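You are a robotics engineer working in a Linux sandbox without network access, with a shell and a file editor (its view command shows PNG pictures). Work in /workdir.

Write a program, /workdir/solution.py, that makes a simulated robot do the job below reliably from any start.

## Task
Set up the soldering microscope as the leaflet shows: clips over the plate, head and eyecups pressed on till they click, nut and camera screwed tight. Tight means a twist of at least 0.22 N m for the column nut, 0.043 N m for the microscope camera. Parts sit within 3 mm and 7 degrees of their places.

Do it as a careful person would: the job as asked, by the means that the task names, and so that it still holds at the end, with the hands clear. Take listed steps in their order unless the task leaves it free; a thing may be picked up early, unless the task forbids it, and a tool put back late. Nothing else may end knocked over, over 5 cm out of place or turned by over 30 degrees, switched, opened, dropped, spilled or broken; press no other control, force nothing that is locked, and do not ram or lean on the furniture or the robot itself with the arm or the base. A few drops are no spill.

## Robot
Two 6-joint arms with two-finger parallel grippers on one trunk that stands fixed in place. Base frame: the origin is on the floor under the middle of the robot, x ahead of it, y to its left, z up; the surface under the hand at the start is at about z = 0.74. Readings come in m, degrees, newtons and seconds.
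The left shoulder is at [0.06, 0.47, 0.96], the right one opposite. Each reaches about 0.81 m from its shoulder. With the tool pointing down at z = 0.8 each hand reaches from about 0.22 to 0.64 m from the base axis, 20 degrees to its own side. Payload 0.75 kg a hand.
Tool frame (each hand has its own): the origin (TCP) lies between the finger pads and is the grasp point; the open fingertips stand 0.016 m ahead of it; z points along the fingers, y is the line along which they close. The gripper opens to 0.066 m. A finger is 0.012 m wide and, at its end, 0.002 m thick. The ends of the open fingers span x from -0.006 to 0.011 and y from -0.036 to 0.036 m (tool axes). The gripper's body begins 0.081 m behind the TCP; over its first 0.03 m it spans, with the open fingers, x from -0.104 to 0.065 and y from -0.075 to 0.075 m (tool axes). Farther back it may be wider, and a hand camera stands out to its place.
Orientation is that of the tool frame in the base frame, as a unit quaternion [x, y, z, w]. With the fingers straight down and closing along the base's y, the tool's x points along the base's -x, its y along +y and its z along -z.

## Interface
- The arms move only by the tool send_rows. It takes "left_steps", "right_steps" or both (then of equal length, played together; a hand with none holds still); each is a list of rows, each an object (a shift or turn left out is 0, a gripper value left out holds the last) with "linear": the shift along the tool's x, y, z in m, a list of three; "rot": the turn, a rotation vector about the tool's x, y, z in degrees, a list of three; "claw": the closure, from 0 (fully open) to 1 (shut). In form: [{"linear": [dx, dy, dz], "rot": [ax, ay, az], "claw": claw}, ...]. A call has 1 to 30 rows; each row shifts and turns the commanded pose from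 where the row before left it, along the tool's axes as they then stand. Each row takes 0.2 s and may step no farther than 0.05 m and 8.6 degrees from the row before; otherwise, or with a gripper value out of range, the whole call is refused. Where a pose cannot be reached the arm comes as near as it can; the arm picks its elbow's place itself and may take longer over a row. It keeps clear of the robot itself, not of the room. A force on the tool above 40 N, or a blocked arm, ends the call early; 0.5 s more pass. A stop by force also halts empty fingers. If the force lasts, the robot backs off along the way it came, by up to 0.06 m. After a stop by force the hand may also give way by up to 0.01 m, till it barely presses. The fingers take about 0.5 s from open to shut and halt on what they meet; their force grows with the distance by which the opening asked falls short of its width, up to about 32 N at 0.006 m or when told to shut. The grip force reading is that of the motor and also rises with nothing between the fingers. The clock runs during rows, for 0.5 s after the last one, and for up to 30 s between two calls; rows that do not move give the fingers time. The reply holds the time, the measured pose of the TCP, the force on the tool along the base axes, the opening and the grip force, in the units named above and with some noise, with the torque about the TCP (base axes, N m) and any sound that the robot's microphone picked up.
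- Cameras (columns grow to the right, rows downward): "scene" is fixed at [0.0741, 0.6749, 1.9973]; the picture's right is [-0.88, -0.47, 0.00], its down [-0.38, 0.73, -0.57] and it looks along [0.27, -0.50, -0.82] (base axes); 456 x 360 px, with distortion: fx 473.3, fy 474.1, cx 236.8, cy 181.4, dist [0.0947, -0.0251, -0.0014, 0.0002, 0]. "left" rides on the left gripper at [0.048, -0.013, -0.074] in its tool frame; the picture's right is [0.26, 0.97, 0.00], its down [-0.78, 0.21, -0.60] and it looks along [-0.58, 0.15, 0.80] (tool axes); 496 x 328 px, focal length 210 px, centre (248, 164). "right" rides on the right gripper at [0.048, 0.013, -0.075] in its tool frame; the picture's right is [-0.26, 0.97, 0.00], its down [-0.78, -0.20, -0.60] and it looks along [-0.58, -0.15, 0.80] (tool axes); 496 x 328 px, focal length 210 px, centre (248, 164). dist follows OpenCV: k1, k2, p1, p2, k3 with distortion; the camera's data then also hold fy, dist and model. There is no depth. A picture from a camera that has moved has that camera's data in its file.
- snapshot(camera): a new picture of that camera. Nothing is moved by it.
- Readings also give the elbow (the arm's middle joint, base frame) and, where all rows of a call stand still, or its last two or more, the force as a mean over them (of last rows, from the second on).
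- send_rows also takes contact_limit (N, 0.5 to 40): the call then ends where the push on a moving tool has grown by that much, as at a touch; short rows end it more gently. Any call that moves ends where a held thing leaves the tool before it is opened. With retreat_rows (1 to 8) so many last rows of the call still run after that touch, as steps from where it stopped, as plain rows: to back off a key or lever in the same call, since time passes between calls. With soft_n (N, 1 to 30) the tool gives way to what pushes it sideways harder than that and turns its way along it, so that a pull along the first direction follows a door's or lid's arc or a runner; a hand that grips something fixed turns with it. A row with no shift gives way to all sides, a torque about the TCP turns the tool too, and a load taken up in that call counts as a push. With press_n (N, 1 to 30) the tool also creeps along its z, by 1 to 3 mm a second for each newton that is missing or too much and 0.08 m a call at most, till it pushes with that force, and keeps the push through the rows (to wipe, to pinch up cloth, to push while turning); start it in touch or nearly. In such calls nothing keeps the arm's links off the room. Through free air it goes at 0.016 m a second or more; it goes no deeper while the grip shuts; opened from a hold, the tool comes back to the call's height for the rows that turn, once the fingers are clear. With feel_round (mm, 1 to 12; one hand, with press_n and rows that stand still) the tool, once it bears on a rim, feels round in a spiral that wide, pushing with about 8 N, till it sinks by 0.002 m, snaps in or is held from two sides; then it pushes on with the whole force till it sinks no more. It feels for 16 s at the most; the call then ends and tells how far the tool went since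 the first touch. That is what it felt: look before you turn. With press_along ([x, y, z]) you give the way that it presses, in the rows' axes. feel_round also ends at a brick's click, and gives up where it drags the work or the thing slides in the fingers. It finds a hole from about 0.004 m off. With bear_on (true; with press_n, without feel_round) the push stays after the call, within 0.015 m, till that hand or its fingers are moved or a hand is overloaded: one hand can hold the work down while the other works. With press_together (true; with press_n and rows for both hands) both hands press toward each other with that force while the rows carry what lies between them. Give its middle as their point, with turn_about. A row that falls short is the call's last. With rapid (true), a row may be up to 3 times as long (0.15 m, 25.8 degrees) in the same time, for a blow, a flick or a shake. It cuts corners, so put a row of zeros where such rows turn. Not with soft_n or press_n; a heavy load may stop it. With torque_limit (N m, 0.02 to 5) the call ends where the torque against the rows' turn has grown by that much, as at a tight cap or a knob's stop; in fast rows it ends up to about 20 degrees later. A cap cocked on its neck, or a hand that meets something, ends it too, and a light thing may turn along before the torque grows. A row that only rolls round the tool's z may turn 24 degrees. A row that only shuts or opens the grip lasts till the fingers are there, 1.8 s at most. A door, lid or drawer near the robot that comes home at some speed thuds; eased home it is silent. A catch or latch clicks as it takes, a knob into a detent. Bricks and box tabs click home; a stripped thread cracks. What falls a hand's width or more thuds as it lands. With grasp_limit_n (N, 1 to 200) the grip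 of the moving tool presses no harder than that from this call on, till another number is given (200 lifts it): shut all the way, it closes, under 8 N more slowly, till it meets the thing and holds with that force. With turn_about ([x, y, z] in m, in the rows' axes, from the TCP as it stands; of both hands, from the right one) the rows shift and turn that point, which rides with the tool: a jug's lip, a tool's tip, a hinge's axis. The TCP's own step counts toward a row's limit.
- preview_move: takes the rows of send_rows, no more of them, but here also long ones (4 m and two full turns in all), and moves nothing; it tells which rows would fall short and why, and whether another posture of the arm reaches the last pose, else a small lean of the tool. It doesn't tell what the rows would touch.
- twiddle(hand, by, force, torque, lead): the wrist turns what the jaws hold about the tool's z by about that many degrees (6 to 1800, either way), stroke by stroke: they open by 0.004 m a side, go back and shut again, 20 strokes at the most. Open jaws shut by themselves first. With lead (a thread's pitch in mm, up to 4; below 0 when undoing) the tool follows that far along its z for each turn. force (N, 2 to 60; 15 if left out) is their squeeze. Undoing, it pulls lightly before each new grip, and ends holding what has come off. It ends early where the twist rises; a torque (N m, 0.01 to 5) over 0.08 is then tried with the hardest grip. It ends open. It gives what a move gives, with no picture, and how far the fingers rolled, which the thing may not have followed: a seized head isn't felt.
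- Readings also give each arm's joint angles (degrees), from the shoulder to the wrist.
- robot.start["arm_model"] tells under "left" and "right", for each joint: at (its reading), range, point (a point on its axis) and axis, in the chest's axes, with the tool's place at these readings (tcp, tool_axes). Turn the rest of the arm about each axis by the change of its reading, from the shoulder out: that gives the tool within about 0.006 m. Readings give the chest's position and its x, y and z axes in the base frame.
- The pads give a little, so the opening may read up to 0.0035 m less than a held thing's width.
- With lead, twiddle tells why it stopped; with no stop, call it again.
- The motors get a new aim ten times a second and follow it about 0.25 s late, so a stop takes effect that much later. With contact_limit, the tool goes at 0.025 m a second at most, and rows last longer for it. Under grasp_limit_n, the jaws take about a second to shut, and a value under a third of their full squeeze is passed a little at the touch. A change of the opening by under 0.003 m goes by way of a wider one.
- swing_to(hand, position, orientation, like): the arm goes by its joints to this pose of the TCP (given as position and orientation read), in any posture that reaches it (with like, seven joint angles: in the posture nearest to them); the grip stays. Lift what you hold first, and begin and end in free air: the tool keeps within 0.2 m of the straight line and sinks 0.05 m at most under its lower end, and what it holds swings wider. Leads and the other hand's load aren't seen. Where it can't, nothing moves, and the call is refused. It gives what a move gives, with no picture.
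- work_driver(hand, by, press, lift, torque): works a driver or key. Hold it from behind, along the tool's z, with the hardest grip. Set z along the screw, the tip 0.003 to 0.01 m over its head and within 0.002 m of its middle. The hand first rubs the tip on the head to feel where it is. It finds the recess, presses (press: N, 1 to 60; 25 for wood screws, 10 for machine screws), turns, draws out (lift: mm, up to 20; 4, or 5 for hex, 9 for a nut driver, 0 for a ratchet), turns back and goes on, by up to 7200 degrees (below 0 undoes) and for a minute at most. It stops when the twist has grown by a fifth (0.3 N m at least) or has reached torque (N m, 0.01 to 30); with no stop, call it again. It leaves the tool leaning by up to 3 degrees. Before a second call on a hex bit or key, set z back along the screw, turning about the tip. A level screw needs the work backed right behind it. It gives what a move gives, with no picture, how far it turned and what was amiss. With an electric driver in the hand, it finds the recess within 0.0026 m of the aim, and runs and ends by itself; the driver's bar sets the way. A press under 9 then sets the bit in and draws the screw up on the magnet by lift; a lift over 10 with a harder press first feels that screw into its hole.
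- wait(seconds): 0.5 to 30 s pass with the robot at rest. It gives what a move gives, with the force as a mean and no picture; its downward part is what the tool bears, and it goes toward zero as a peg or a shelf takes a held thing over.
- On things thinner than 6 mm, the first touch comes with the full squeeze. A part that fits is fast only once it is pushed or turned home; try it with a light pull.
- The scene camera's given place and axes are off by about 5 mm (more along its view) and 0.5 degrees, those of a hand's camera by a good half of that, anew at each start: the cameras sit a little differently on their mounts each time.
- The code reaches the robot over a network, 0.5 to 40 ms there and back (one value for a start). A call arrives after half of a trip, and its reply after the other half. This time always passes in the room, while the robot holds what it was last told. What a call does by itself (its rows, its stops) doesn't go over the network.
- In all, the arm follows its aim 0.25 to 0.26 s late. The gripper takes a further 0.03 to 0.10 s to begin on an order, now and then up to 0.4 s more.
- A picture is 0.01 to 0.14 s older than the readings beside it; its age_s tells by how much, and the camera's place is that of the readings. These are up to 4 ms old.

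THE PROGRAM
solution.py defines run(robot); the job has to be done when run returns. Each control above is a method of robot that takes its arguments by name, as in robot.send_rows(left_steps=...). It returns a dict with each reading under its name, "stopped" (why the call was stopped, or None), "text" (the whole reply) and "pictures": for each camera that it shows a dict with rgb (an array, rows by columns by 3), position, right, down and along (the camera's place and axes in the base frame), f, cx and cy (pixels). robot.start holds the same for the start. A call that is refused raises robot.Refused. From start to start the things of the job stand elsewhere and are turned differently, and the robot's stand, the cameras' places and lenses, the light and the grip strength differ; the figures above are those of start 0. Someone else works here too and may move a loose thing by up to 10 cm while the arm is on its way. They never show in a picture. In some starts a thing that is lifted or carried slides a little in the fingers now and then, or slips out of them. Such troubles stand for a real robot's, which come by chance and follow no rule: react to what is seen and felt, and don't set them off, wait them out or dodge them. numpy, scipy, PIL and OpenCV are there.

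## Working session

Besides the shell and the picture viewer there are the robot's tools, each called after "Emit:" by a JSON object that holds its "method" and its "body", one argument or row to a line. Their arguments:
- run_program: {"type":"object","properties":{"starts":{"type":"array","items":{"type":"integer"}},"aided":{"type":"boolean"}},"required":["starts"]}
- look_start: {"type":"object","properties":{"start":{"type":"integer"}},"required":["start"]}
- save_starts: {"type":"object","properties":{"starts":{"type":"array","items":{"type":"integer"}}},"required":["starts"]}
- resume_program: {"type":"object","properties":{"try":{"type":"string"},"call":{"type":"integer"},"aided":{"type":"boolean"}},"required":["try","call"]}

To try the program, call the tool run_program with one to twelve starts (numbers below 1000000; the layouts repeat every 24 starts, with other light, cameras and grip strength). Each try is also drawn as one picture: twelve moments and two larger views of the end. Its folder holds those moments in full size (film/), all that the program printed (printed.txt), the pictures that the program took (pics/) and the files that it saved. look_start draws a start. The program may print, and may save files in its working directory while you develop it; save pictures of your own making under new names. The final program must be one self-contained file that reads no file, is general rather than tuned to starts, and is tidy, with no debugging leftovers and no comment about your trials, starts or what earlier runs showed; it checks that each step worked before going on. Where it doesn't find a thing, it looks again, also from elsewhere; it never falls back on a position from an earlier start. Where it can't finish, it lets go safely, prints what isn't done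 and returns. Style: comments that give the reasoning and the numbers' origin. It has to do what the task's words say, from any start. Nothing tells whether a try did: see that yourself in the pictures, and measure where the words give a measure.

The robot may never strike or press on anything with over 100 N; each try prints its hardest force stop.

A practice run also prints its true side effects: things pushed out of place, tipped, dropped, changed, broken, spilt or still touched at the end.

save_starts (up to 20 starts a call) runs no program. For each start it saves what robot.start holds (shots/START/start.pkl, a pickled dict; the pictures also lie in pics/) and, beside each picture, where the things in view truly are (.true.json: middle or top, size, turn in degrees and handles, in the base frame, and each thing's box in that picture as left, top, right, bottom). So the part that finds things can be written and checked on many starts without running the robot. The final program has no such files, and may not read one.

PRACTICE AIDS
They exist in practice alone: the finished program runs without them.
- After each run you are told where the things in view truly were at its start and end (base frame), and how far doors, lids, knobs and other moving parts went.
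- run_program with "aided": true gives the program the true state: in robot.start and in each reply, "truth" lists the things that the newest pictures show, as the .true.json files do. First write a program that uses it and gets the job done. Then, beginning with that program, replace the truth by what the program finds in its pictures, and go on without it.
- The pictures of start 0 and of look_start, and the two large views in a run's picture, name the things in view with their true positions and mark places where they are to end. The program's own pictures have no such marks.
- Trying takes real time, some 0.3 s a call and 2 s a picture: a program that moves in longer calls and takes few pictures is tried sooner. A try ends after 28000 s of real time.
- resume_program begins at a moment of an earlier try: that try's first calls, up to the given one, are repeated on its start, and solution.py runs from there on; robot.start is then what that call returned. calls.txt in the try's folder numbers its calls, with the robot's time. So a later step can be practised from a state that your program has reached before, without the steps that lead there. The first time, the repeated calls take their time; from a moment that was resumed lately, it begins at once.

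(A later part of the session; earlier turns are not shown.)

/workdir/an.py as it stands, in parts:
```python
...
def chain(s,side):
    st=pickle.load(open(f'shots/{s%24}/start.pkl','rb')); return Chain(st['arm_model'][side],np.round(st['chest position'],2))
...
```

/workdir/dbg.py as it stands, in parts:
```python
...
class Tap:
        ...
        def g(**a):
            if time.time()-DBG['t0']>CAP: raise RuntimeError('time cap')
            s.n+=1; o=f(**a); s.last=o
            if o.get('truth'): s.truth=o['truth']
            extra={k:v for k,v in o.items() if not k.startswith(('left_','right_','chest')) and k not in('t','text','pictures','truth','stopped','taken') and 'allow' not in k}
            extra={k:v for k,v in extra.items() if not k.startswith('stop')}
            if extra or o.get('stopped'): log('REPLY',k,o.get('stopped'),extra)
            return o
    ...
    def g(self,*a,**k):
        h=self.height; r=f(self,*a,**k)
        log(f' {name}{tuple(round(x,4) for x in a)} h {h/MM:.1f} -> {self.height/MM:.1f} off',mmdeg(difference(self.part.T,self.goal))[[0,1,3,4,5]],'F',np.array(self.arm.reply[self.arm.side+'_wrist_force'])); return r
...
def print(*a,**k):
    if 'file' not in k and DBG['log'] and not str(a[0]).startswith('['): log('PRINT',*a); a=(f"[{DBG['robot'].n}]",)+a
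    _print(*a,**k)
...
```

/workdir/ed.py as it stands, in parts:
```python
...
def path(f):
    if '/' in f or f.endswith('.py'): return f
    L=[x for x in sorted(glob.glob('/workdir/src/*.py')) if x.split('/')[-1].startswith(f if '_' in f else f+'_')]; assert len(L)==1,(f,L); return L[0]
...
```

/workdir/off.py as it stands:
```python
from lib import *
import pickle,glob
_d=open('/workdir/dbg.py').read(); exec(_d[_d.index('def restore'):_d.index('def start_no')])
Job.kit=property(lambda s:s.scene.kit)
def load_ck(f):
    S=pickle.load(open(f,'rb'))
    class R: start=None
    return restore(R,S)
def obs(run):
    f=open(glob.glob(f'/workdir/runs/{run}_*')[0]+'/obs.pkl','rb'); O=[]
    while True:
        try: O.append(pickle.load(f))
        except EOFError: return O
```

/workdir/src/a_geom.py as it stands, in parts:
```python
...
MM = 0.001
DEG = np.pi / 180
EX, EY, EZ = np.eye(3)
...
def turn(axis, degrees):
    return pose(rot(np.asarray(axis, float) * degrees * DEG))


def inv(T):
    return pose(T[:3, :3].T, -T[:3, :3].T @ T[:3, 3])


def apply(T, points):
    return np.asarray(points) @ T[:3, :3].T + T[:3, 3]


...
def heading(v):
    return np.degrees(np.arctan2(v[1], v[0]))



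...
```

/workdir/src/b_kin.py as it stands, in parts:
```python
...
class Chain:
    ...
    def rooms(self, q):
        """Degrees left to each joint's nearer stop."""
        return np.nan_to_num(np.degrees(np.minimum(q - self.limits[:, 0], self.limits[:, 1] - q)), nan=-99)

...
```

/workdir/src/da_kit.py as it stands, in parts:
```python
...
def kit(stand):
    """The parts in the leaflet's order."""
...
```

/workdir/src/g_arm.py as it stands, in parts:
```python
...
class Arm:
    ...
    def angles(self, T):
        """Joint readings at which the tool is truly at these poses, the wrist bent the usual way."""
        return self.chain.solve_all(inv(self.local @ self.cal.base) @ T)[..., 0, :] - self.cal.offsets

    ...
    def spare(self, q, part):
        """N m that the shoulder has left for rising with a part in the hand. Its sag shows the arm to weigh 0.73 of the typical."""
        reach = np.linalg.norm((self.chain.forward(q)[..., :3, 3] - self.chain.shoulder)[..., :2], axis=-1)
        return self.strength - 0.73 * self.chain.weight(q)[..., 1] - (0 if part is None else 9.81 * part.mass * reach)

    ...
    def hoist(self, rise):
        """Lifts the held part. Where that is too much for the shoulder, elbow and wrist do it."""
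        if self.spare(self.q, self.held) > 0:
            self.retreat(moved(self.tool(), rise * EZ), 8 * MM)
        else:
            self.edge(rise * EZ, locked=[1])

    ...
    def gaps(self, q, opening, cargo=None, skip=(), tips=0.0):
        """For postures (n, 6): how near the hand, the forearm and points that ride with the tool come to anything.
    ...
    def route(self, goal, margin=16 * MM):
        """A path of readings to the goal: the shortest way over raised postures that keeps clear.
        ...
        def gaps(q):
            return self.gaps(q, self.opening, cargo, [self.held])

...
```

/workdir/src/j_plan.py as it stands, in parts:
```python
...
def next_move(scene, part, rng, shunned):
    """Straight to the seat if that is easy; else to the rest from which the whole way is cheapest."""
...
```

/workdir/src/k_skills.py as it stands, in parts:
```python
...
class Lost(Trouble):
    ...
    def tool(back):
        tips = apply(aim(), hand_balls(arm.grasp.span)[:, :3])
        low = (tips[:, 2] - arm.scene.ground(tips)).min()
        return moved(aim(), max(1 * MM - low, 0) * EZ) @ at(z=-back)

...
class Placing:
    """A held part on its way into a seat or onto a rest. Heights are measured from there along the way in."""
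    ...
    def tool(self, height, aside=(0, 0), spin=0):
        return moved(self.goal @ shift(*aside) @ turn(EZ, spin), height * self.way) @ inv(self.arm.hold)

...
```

Emit:
{"method": "run_program", "body": {
  "starts": [5,6,11,14],
  "aided": true
}}

```text
start 5: the program ran to its end; ended at 686 s after 387 calls; force stops 0; side effects: mi arm is still touched; picture: runs/053_start5/film.png
truly, at the start (base frame, m): stage plate middle [0.397, 0.344, 0.753], turned -57.0 degrees; stage clip middle [0.514, 0.421, 0.745], turned 70.0 degrees; stage clip middle [0.248, 0.356, 0.752], turned 11.0 degrees; long spacer middle [0.315, 0.373, 0.785], turned -23.0 degrees; focus arm middle [0.618, 0.023, 0.769], turned 83.0 degrees; red collar middle [0.376, 0.115, 0.754], turned 163.0 degrees; ring light middle [0.487, 0.231, 0.762], turned 117.0 degrees; zoom body middle [0.663, -0.166, 0.785], turned -179.0 degrees; eyepiece middle [0.292, 0.136, 0.773], turned 55.0 degrees; eyepiece middle [0.446, -0.321, 0.773], turned 34.0 degrees; camera adapter middle [0.317, -0.323, 0.776], turned -6.0 degrees; column nut middle [0.474, 0.31, 0.756], turned -17.0 degrees; microscope head middle [0.563, -0.326, 0.78], turned -166.0 degrees; eyecup middle [0.352, -0.179, 0.756], turned 92.0 degrees; eyecup middle [0.33, -0.391, 0.752], turned -58.0 degrees; microscope camera middle [0.41, -0.22, 0.769], turned -38.0 degrees
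truly, at the end (base frame, m): stage plate middle [0.352, 0.001, 0.773], turned -155.0 degrees; stage clip middle [0.368, 0.035, 0.776], turned -29.0 degrees; stage clip middle [0.369, -0.033, 0.776], turned -153.0 degrees; long spacer middle [0.457, 0.001, 0.819], turned 1.0 degrees; focus arm middle [0.616, 0.046, 0.821], turned 113.0 degrees; ring light middle [0.487, 0.231, 0.762], turned 117.0 degrees; zoom body middle [0.663, -0.166, 0.785], turned -179.0 degrees; eyepiece middle [0.292, 0.136, 0.773], turned 55.0 degrees; eyepiece middle [0.446, -0.321, 0.773], turned 34.0 degrees; camera adapter middle [0.317, -0.323, 0.776], turned -6.0 degrees; column nut middle [0.474, 0.31, 0.756], turned -17.0 degrees; microscope head middle [0.563, -0.326, 0.78], turned -166.0 degrees; eyecup middle [0.352, -0.179, 0.756], turned 92.0 degrees; eyecup middle [0.33, -0.391, 0.752], turned -59.0 degrees; microscope camera middle [0.41, -0.22, 0.769], turned -38.0 degrees; microscope stand middle [0.392, 0.001, 0.84], turned -90.0 degrees
[91] survey [1.07, 0.88, 0.68, 1.16, 1.05, 0.9, 0.93, 1.04, 1.01, 1.0, 0.97, 0.95, 1.02, 0.99, 0.91, 0.95] 16
[317] Trying again: the fingers missed the focus arm.
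[324] Trying again: the focus arm lies otherwise than it seemed to.
[336] Trying again: the left arm finds no free way.
[339] Trying again: the left arm finds no free way.
[341] Trying again: the left arm finds no free way.
[343] Trying again: the left arm finds no free way.
[345] Trying again: the left arm finds no free way.
[347] Trying again: the left arm finds no free way.
[349] Trying again: the left arm finds no free way.
[351] Trying again: the left arm finds no free way.
[353] Trying again: the left arm finds no free way.
[355] Trying again: the left arm finds no free way.
[357] Trying again: the left arm finds no free way.
[359] Trying again: the left arm finds no free way.
[361] Trying again: the left arm finds no free way.
[363] Trying again: the left arm finds no free way.
[365] Trying again: the left arm finds no free way.
[367] Trying again: the left arm finds no free way.
[369] Trying again: the left arm finds no free way.
[371] Trying again: the left arm finds no free way.
[373] Trying again: the left arm finds no free way.
[375] Trying again: the left arm finds no free way.
[377] Trying again: the left arm finds no free way.
[379] Trying again: the left arm finds no free way.
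[379] GIVEN UP focus arm
[381] While leaving: the left arm finds no free way.
[383] While leaving: the left arm finds no free way.
[385] While leaving: the left arm finds no free way.
[387] While leaving: the left arm finds no free way.
[387] END ['focus arm', 'red collar', 'column nut', 'ring light', 'zoom body', 'microscope head', 'eyepiece', 'eyepiece', 'eyecup', 'eyecup', 'camera adapter', 'microscope camera'] real 1126s cpu 295s

start 6: the program ran to its end; ended at 1745 s after 1103 calls; force stops 0; side effects: none; picture: runs/053_start6/film.png
truly, at the start (base frame, m): stage plate middle [0.273, 0.169, 0.753], turned -74.0 degrees; stage clip middle [0.414, 0.305, 0.753], turned -43.0 degrees; stage clip middle [0.272, 0.347, 0.753], turned -74.0 degrees; long spacer middle [0.382, 0.121, 0.785], turned -175.0 degrees; focus arm middle [0.444, 0.236, 0.773], turned -90.0 degrees; red collar middle [0.583, 0.074, 0.746], turned 117.0 degrees; ring light middle [0.398, 0.394, 0.76], turned 82.0 degrees; zoom body middle [0.631, -0.132, 0.766], turned -89.0 degrees; eyepiece middle [0.336, -0.361, 0.773], turned -171.0 degrees; eyepiece middle [0.274, -0.347, 0.773], turned -10.0 degrees; camera adapter middle [0.316, -0.157, 0.776], turned 133.0 degrees; column nut middle [0.526, 0.355, 0.756], turned -83.0 degrees; microscope head middle [0.452, -0.324, 0.784], turned 119.0 degrees; eyecup middle [0.678, -0.176, 0.748], turned 97.0 degrees; eyecup middle [0.259, -0.134, 0.756], turned -122.0 degrees; microscope camera middle [0.341, -0.303, 0.769], turned 28.0 degrees
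truly, at the end (base frame, m): stage plate middle [0.353, 0.0, 0.773], turned 16.0 degrees; stage clip middle [0.371, 0.034, 0.776], turned -26.0 degrees; long spacer middle [0.458, 0.0, 0.819], turned -180.0 degrees; focus arm middle [0.4, 0.0, 0.882], turned -91.0 degrees; red collar middle [0.458, 0.0, 0.913], turned 89.0 degrees; ring light middle [0.353, 0.002, 0.865], turned 28.0 degrees; zoom body middle [0.359, 0.002, 0.891], turned -93.0 degrees; eyepiece middle [0.317, -0.028, 0.996], turned -126.0 degrees; eyepiece middle [0.319, 0.034, 0.996], turned 53.0 degrees; camera adapter middle [0.363, 0.001, 0.994], turned -53.0 degrees; column nut middle [0.458, 0.0, 0.927], turned 120.0 degrees; microscope head middle [0.344, 0.002, 0.964], turned -92.0 degrees; eyecup middle [0.304, -0.027, 1.019], turned -131.0 degrees; eyecup middle [0.306, 0.035, 1.019], turned 47.0 degrees; microscope camera middle [0.363, 0.001, 1.038], turned -179.0 degrees; folded teal t-shirt middle [0.422, 0.781, 0.769], turned -89.0 degrees
[86] survey [1.12, 0.75, 0.8, 1.05, 0.92, 1.01, 0.95, 0.93, 1.02, 0.92, 0.95, 0.98, 0.98, 1.04, 0.95, 1.06] 16
[147] Trying again: the fingers do not get round the stage clip.
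[193] Trying again: as it is held, the stage clip cannot be put there.
[268] Trying again: the fingers missed the stage clip.
[278] Trying again: the stage clip is not where it was.
[1103] END [] real 2694s cpu 402s

start 11: the program ran to its end; ended at 1577 s after 1000 calls; force stops 0; side effects: none; picture: runs/053_start11/film.png
truly, at the start (base frame, m): stage plate middle [0.547, 0.198, 0.753], turned 116.0 degrees; stage clip middle [0.293, 0.035, 0.747], turned -47.0 degrees; stage clip middle [0.361, 0.211, 0.753], turned -13.0 degrees; long spacer middle [0.537, 0.417, 0.785], turned 59.0 degrees; focus arm middle [0.494, 0.286, 0.773], turned -90.0 degrees; red collar middle [0.31, 0.282, 0.754], turned 119.0 degrees; ring light middle [0.452, 0.376, 0.762], turned -90.0 degrees; zoom body middle [0.667, -0.051, 0.785], turned 15.0 degrees; eyepiece middle [0.401, -0.221, 0.773], turned -100.0 degrees; eyepiece middle [0.58, -0.319, 0.773], turned -79.0 degrees; camera adapter middle [0.424, -0.085, 0.776], turned -116.0 degrees; column nut middle [0.389, 0.478, 0.748], turned 165.0 degrees; microscope head middle [0.616, -0.172, 0.776], turned -141.0 degrees; eyecup middle [0.476, -0.087, 0.756], turned 5.0 degrees; eyecup middle [0.62, 0.066, 0.748], turned 162.0 degrees; microscope camera middle [0.348, -0.328, 0.769], turned 34.0 degrees
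truly, at the end (base frame, m): stage plate middle [0.403, 0.051, 0.773], turned 118.0 degrees; stage clip middle [0.42, 0.085, 0.776], turned -26.0 degrees; long spacer middle [0.508, 0.051, 0.819], turned 0.0 degrees; focus arm middle [0.45, 0.052, 0.882], turned -91.0 degrees; red collar middle [0.508, 0.051, 0.913], turned -91.0 degrees; ring light middle [0.402, 0.053, 0.865], turned -125.0 degrees; zoom body middle [0.408, 0.053, 0.891], turned -93.0 degrees; eyepiece middle [0.369, 0.021, 0.996], turned -38.0 degrees; eyepiece middle [0.367, 0.083, 0.996], turned 19.0 degrees; camera adapter middle [0.413, 0.053, 0.994], turned 83.0 degrees; column nut middle [0.507, 0.051, 0.927], turned 157.0 degrees; microscope head middle [0.393, 0.053, 0.964], turned -88.0 degrees; eyecup middle [0.354, 0.082, 1.019], turned 56.0 degrees; eyecup middle [0.356, 0.02, 1.019], turned 89.0 degrees; microscope camera middle [0.413, 0.053, 1.038], turned 180.0 degrees
[85] survey [1.08, 1.0, 0.69, 1.03, 0.97, 0.99, 0.97, 1.04, 1.01, 1.01, 0.98, 1.02, 1.03, 1.03, 0.94, 0.95] 16
[173] Trying again: the stage clip slipped out of the fingers.
[174] Trying again: the left arm was stopped: stopped in row 1 (left hand): the held thing left the tool; the commanded pose is now the measured one.
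[695] Trying again: the fingers do not get round the microscope head.
[1000] END [] real 2439s cpu 345s

start 14: the program ran to its end; ended at 1773 s after 1152 calls; force stops 0; side effects: none; picture: runs/053_start14/film.png
truly, at the start (base frame, m): stage plate middle [0.266, 0.379, 0.753], turned -33.0 degrees; stage clip middle [0.254, 0.204, 0.757], turned 6.0 degrees; stage clip middle [0.293, 0.311, 0.753], turned -107.0 degrees; long spacer middle [0.376, 0.145, 0.785], turned -61.0 degrees; focus arm middle [0.444, 0.236, 0.773], turned -90.0 degrees; red collar middle [0.577, 0.031, 0.746], turned -112.0 degrees; ring light middle [0.388, 0.379, 0.762], turned 11.0 degrees; zoom body middle [0.599, -0.137, 0.785], turned 163.0 degrees; eyepiece middle [0.453, -0.14, 0.773], turned -145.0 degrees; eyepiece middle [0.474, -0.26, 0.773], turned -89.0 degrees; camera adapter middle [0.331, -0.211, 0.776], turned 167.0 degrees; column nut middle [0.513, 0.138, 0.756], turned 154.0 degrees; microscope head middle [0.455, -0.368, 0.784], turned -58.0 degrees; eyecup middle [0.383, -0.202, 0.756], turned 72.0 degrees; eyecup middle [0.67, -0.224, 0.748], turned 129.0 degrees; microscope camera middle [0.343, -0.378, 0.769], turned 80.0 degrees
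truly, at the end (base frame, m): stage plate middle [0.353, 0.001, 0.773], turned 33.0 degrees; stage clip middle [0.37, -0.032, 0.776], turned -153.0 degrees; stage clip middle [0.37, 0.035, 0.776], turned -26.0 degrees; long spacer middle [0.458, 0.001, 0.819], turned -180.0 degrees; focus arm middle [0.4, 0.001, 0.882], turned -91.0 degrees; red collar middle [0.458, 0.001, 0.913], turned -1.0 degrees; zoom body middle [0.358, 0.002, 0.891], turned -91.0 degrees; eyepiece middle [0.317, -0.028, 0.996], turned -108.0 degrees; eyepiece middle [0.318, 0.034, 0.996], turned -45.0 degrees; camera adapter middle [0.362, 0.002, 0.994], turned -13.0 degrees; column nut middle [0.458, 0.001, 0.927], turned -75.0 degrees; microscope head middle [0.343, 0.002, 0.964], turned -91.0 degrees; eyecup middle [0.305, 0.034, 1.019], turned -15.0 degrees; eyecup middle [0.304, -0.028, 1.019], turned -104.0 degrees; microscope camera middle [0.362, 0.002, 1.038], turned -90.0 degrees
[86] survey [1.13, 0.86, 0.77, 1.23, 0.96, 1.0, 1.03, 1.0, 0.99, 0.87, 0.98, 0.99, 1.03, 1.01, 0.94, 0.98] 16
[197] Trying again: the stage clip is not in its place.
[256] Trying again: the stage clip sticks.
[277] Trying again: the stage clip sticks.
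[298] Trying again: the stage clip sticks.
[319] Trying again: the stage clip sticks.
[340] Trying again: the stage clip sticks.
[1152] END [] real 2800s cpu 341s
```

```bash
cd /workdir; cat lg.sh; W=260 ./lg.sh 053_start5 300 345
```

```text
#!/bin/bash
# lg.sh RUN FROM [TO]
awk -v a=$2 -v b=${3:-99999} '{n=substr($1,2)+0} /^\[/{p=(n>=a&&n<=b)} p' runs/$1/log.txt | grep -v "off seat" | sed -e 's/look local \[[^]]*\]/look/' -e 's/  */ /g' -e 's/\[ /[/g' -e 's/ \]/]/g' | grep -v "${X:- line\|mass}" | cut -c1-${W:-200}
[301] look stand [0.3 0.2 -0.] 0.85 | held 0.76/253 d[0.3 0. 0.2 0.2 0.1 0.2] truth-me [-0.3 0.1 -0.4] tilt 0/0
[301] lower() h 131.8 -> 0.1 off [-0.1 -0.3 0. 0.1 -0.1] F [1.1 -1.3 5.6]
[302] grip 50.0 -> 50.1 0.1 [0.9 1. -0.9 0.2 -0.1 0.2]
[305] look stand [0.3 0.3 -0.] 0.81 | long spacer 0.94/198 d[0.2 -0.1 -0.5 0.2 -0.1 0.6] truth-me [-0.5 0.3 0.1] tilt 0/0
[305] settle long spacer [0.4 -0.4 0.3 0.6]
[305] CHECKPOINT long spacer real 905s cpu 214s
[305] PLAN focus arm left cost 33.8 lean -30 rank 10 final False 1s
[309] grip 66.0 -> 66.1 0.1 [0.9 -0.5 2. -0. 0. -0.]
[310] look stand [0.2 0.3 0.] 0.80 | focus arm 0.82/772 d[0.7 -0.1 -1.4 -0.6 0.2 0.6] truth-me [0.2 -0.4 0.7] tilt 3/3
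[312] look stand [0.1 0.4 0.] 0.81 | focus arm 0.82/1662 d[-0.1 0.2 0.2 0.2 -0. -0.1] truth-me [0.3 -0.4 0.5] tilt 3/3
[317] grip 0.0 -> 0.2 21.4 [-1.4 -1.6 0.1 0.1 -0.3 -0.2]
[317] PRINT Trying again: the fingers missed the focus arm.
[318] grip 66.0 -> 65.7 0.1 [0.4 0.1 -0.4 -0.1 -0.1 0.]
[320] PLAN focus arm left cost 35.9 lean -40 rank 10 final False 1s
[323] look stand [0.1 0.3 0.1] 0.79 | focus arm 0.16/811 d[-0.6 -1.7 1.2 0.1 2.1 8.] truth-me [0.8 6. -2.5] tilt 0/5
[324] look stand [0.2 0.4 0.1] 0.80 | focus arm 0.81/920 d[2.7 -4.2 -7. 1.5 -2.8 17.6] truth-me [0.4 -0.6 0.7] tilt 0/0
[324] PRINT Trying again: the focus arm lies otherwise than it seemed to.
[324] PLAN focus arm left cost 24.0 lean -30 rank 10 final False 2s
[327] look stand [0.3 0.5 0.] 0.78 | focus arm 0.85/911 d[0.2 -0.9 -0. -1.1 -0.3 0.2] truth-me [0.3 -0.2 0.6] tilt 0/1
[329] look stand [0.2 0.5 0.] 0.80 | focus arm 0.83/1838 d[-0.2 0.4 0.4 0.2 0.1 -0.1] truth-me [0.5 -0.5 0.3] tilt 0/1
[330] grip 62.3 -> 62.0 0.0 [0.2 -0.2 0.1 0. -0.1 0.]
[333] grip 0.0 -> 43.8 26.7 [1.2 -0.5 1.8 -0.1 -0.3 -0.4]
[334] edge step [-1.9 1.1 22.4 1.8 2.3 -1.2] F [-1.9 2.8 -7.7]
[335] look stand [0. 0.4 -0.] 0.83 | held 0.24/784 d[-1. -0.1 0.1 -0.9 3. 1.3] truth-me [2. -4.2 -0.6] tilt 2/2
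[336] look stand [0. 0.4 -0.] 0.83 | held 0.79/802 d[4.3 0. 3.2 -0.7 0.1 0.5] truth-me [0.3 -0.6 -0.2] tilt 2/2
[336] PRINT Trying again: the left arm finds no free way.
[338] look stand [-0. 0.4 -0.] 0.83 | held 0.79/801 d[0. -0. 0. 0. -0.1 -0.] truth-me [-0.4 -0.3 -0.2] tilt 2/2
[339] edge step [-1.9 1.2 21.8 1.4 1.5 -0.6] F [-0.8 1.1 -6.2]
[339] PRINT Trying again: the left arm finds no free way.
[341] look stand [-0. 0.1 -0.] 0.88 | held 0.81/722 d[0. -0. 0.1 0. -0.1 -0.] truth-me [-0.1 -0.6 0.4] tilt 4/4
[341] PRINT Trying again: the left arm finds no free way.
[343] look stand [-0. -0.1 0.] 0.89 | held 0.81/726 d[0. 0. 0. 0. -0. -0.] truth-me [0.3 -0.3 0.8] tilt 4/4
[343] PRINT Trying again: the left arm finds no free way.
[345] look stand [-0. -0.1 0.1] 0.88 | held 0.80/725 d[0. -0. 0. -0. -0.1 -0.] truth-me [0.8 -0.3 0.2] tilt 4/4
[345] PRINT Trying again: the left arm finds no free way.
```

```bash
cd /workdir; grep "PLAN\|PRINT\|POINT" runs/053_start14/log.txt | head -40; W=230 ./lg.sh 053_start14 232 282
```

```text
[86] CHECKPOINT survey real 421s cpu 125s
[86] PLAN fetch red collar left cost 17.2 lean -30 rank 10 6s
[109] CHECKPOINT fetched real 498s cpu 139s
[109] PLAN stage plate left cost 2.9 lean 0 rank 1 final True 2s
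[133] CHECKPOINT stage plate real 543s cpu 144s
[133] PLAN stage clip left cost 3.2 lean -90 rank 0 final False 10s
[156] PLAN stage clip left cost 6.3 lean 50 rank 0 final True 3s
[197]  POINT stage clip best 18 0.61 at0 -0.14 turned by 18 now 18.1 [6.0, -6.0]
[197] PRINT Trying again: the stage clip is not in its place.
[197] PLAN stage clip left cost 0.8 lean 0 rank 0 final True 3s
[226]  POINT stage clip best 0 0.51 at0 0.51 turned by -0 now 0.4 [6.0, -26.0]
[226] CHECKPOINT stage clip real 749s cpu 169s
[226] PLAN stage clip left cost 11.1 lean -40 rank 10 final False 5s
[256] PRINT Trying again: the stage clip sticks.
[277] PRINT Trying again: the stage clip sticks.
[298] PRINT Trying again: the stage clip sticks.
[319] PRINT Trying again: the stage clip sticks.
[340] PRINT Trying again: the stage clip sticks.
[380] PLAN stage clip left cost 15.0 lean -150 rank 10 final False 8s
[403] PLAN stage clip left cost 8.7 lean 60 rank 0 final False 8s
[434] PLAN stage clip right cost 0.1 lean 0 rank 0 final True 1s
[465]  POINT stage clip best 0 0.53 at0 0.53 turned by 0 now 0.2 [-153.0, -26.0]
[465] CHECKPOINT stage clip real 1168s cpu 225s
[465] PLAN long spacer left cost 2.3 lean 30 rank 0 final True 0s
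[494] CHECKPOINT long spacer real 1218s cpu 228s
[494] PLAN focus arm left cost 2.6 lean -30 rank 0 final True 0s
[520] CHECKPOINT focus arm real 1269s cpu 233s
[520] PLAN red collar left cost 2.8 lean -20 rank 1 final True 0s
[546] CHECKPOINT red collar real 1328s cpu 237s
[546] PLAN column nut left cost 1.2 lean 20 rank 0 final True 1s
[782] CHECKPOINT column nut real 1886s cpu 257s
[782] PLAN ring light left cost 1.1 lean 0 rank 1 final True 3s
[807] CHECKPOINT ring light real 1933s cpu 263s
[807] PLAN zoom body right cost 2.5 lean 30 rank 0 final True 1s
[813]  POINT zoom body best 0 0.39 at0 0.39 turned by 0 now -107.5 [163.0]
[815]  POINT zoom body best 0 0.72 at0 0.72 turned by 0 now -107.5 [163.0]
[848]  POINT zoom body best 0 0.54 at0 0.54 turned by -0 now -0.0 [-90.0]
[848] CHECKPOINT zoom body real 2016s cpu 271s
[848] PLAN microscope head right cost 1.0 lean 10 rank 0 final True 0s
[883] CHECKPOINT microscope head real 2096s cpu 279s
[232] look stand [0.4 -0.4 0.1] 0.55 | stage clip 0.80/300 d[-0.2 -0.1 1.2 0.5 1.6 0.4] truth-me [0.8 0.8 -0.7] tilt 90/89
[233] grip 37.0 -> 36.5 0.0 [0.2 -0.5 -0.2 -0.1 -0. 0.]
[236] grip 0.0 -> 0.0 33.3 [0.1 -0.1 0. -0.1 -0. 0.]
[238] look stand [0.5 -0.4 0.1] 0.62 | held 0.74/116 d[-0.1 0.1 -0.3 -1. 1.3 0.1] truth-me [-0.1 0.1 -1.4] tilt 90/88
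[241] look stand [0.5 -0.4 0.1] 0.00 | held 0.82/122 d[0.1 -0.1 0.4 -0.2 0.1 0.1] truth-me [0.1 -0.9 -1.4] tilt 91/90
[243] look stand [0.5 -0.4 0.1] 0.00 | held 0.79/122 d[-0. 0. 0. -0.1 -0.1 -0.] truth-me [-0.1 -0.8 -1.2] tilt 92/90
[245] look stand [0.5 -0.4 0.1] 0.00 | held 0.70/119 d[-0.1 0. 0.1 -0. -0.2 -0.] truth-me [0.5 -1.3 -1.4] tilt 91/90
[246] stir(3, 0.001, 3) h 2.2 -> 1.9 off [-0.6 0.3 0.3 0.5 -0.2] F [-0.6 -0.4 10.3]
[248] look stand [0.5 -0.4 0.1] 0.00 | held 0.71/121 d[0. 0. 0.1 -0.1 -0.1 0.] truth-me [-0.1 -1.5 -0.3] tilt 91/90
[249] stir(4, 0.002, 4) h 2.1 -> 1.6 off [-3. 0.5 0.2 0.6 -0.4] F [-3.3 -0.5 12.4]
[251] look stand [0.5 -0.4 0.1] 0.00 | held 0.71/121 d[0. 0. 0.1 -0.2 -0.2 0.] truth-me [-0.1 -1.7 -0.4] tilt 91/90
[252] stir(5, 0.003, 5) h 2.2 -> 1.5 off [-3. 0.2 0.3 0.7 -0.5] F [-5. 0. 15.8]
[254] look stand [0.5 -0.4 0.1] 0.00 | held 0.70/121 d[0.1 0. 0.1 -0.2 0. 0.2] truth-me [-0.2 -1.5 -0.4] tilt 92/90
[255] stir(6, 0.004, 6) h 2.3 -> 1.5 off [-3.5 0.7 0.4 0.8 -0.6] F [-5.6 -1.4 18.9]
[256] PRINT Trying again: the stage clip sticks.
[258] look stand [0.5 -0.4 0.1] 0.00 | held 0.71/121 d[0.1 0. 0.3 -0.6 -0.1 -0.1] truth-me [-0.3 -0.8 -0.3] tilt 92/90
[262] look stand [0.5 -0.4 0.1] 0.00 | held 0.76/127 d[0.2 0. -0.1 -0. 0.3 -0.6] truth-me [-0. -0.2 -0.7] tilt 92/90
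[264] look stand [0.5 -0.4 0.1] 0.00 | held 0.76/126 d[0. 0. -0.1 -0.1 0.2 -0.1] truth-me [-0.7 -0.8 -0.4] tilt 93/90
[266] look stand [0.5 -0.4 0.1] 0.00 | held 0.64/123 d[-0.2 -0. 0.1 -0.1 -0.3 -0.] truth-me [-0.3 -0.9 -0.5] tilt 93/90
[267] stir(3, 0.001, 3) h 2.2 -> 1.9 off [-2.6 0.2 0.9 0.2 -0.9] F [0.2 -0.2 7.6]
[269] look stand [0.5 -0.4 0.1] 0.00 | held 0.66/122 d[-0. 0. 0.1 -0.2 -0.1 0.] truth-me [-0.5 -0.4 -0.4] tilt 93/90
[270] stir(4, 0.002, 4) h 2.3 -> 2.1 off [-1.2 0.8 1.1 -0.3 -1.2] F [-5.2 -1.2 10.7]
[272] look stand [0.5 -0.4 0.1] 0.00 | held 0.68/124 d[0. -0. 0.1 -0.1 -0.1 0.] truth-me [-0.7 -0.8 -0.5] tilt 93/90
[273] stir(5, 0.003, 5) h 2.4 -> 1.5 off [-3.3 0.8 1.3 0.1 -1.6] F [-5.7 0.6 13.4]
[275] look stand [0.5 -0.4 0.1] 0.00 | held 0.67/123 d[0.1 0. 0. -0. 0. -0.] truth-me [-0. -0.6 -0.3] tilt 93/90
[276] stir(6, 0.004, 6) h 2.2 -> 1.4 off [-4.5 1.2 1.6 0.3 -1.6] F [-2.7 0.9 16.7]
[277] PRINT Trying again: the stage clip sticks.
[279] look stand [0.5 -0.4 0.1] 0.00 | held 0.73/125 d[0.2 -0. -0.1 -0.3 0.4 -0.1] truth-me [-0.8 -0.3 -0.6] tilt 94/90
```

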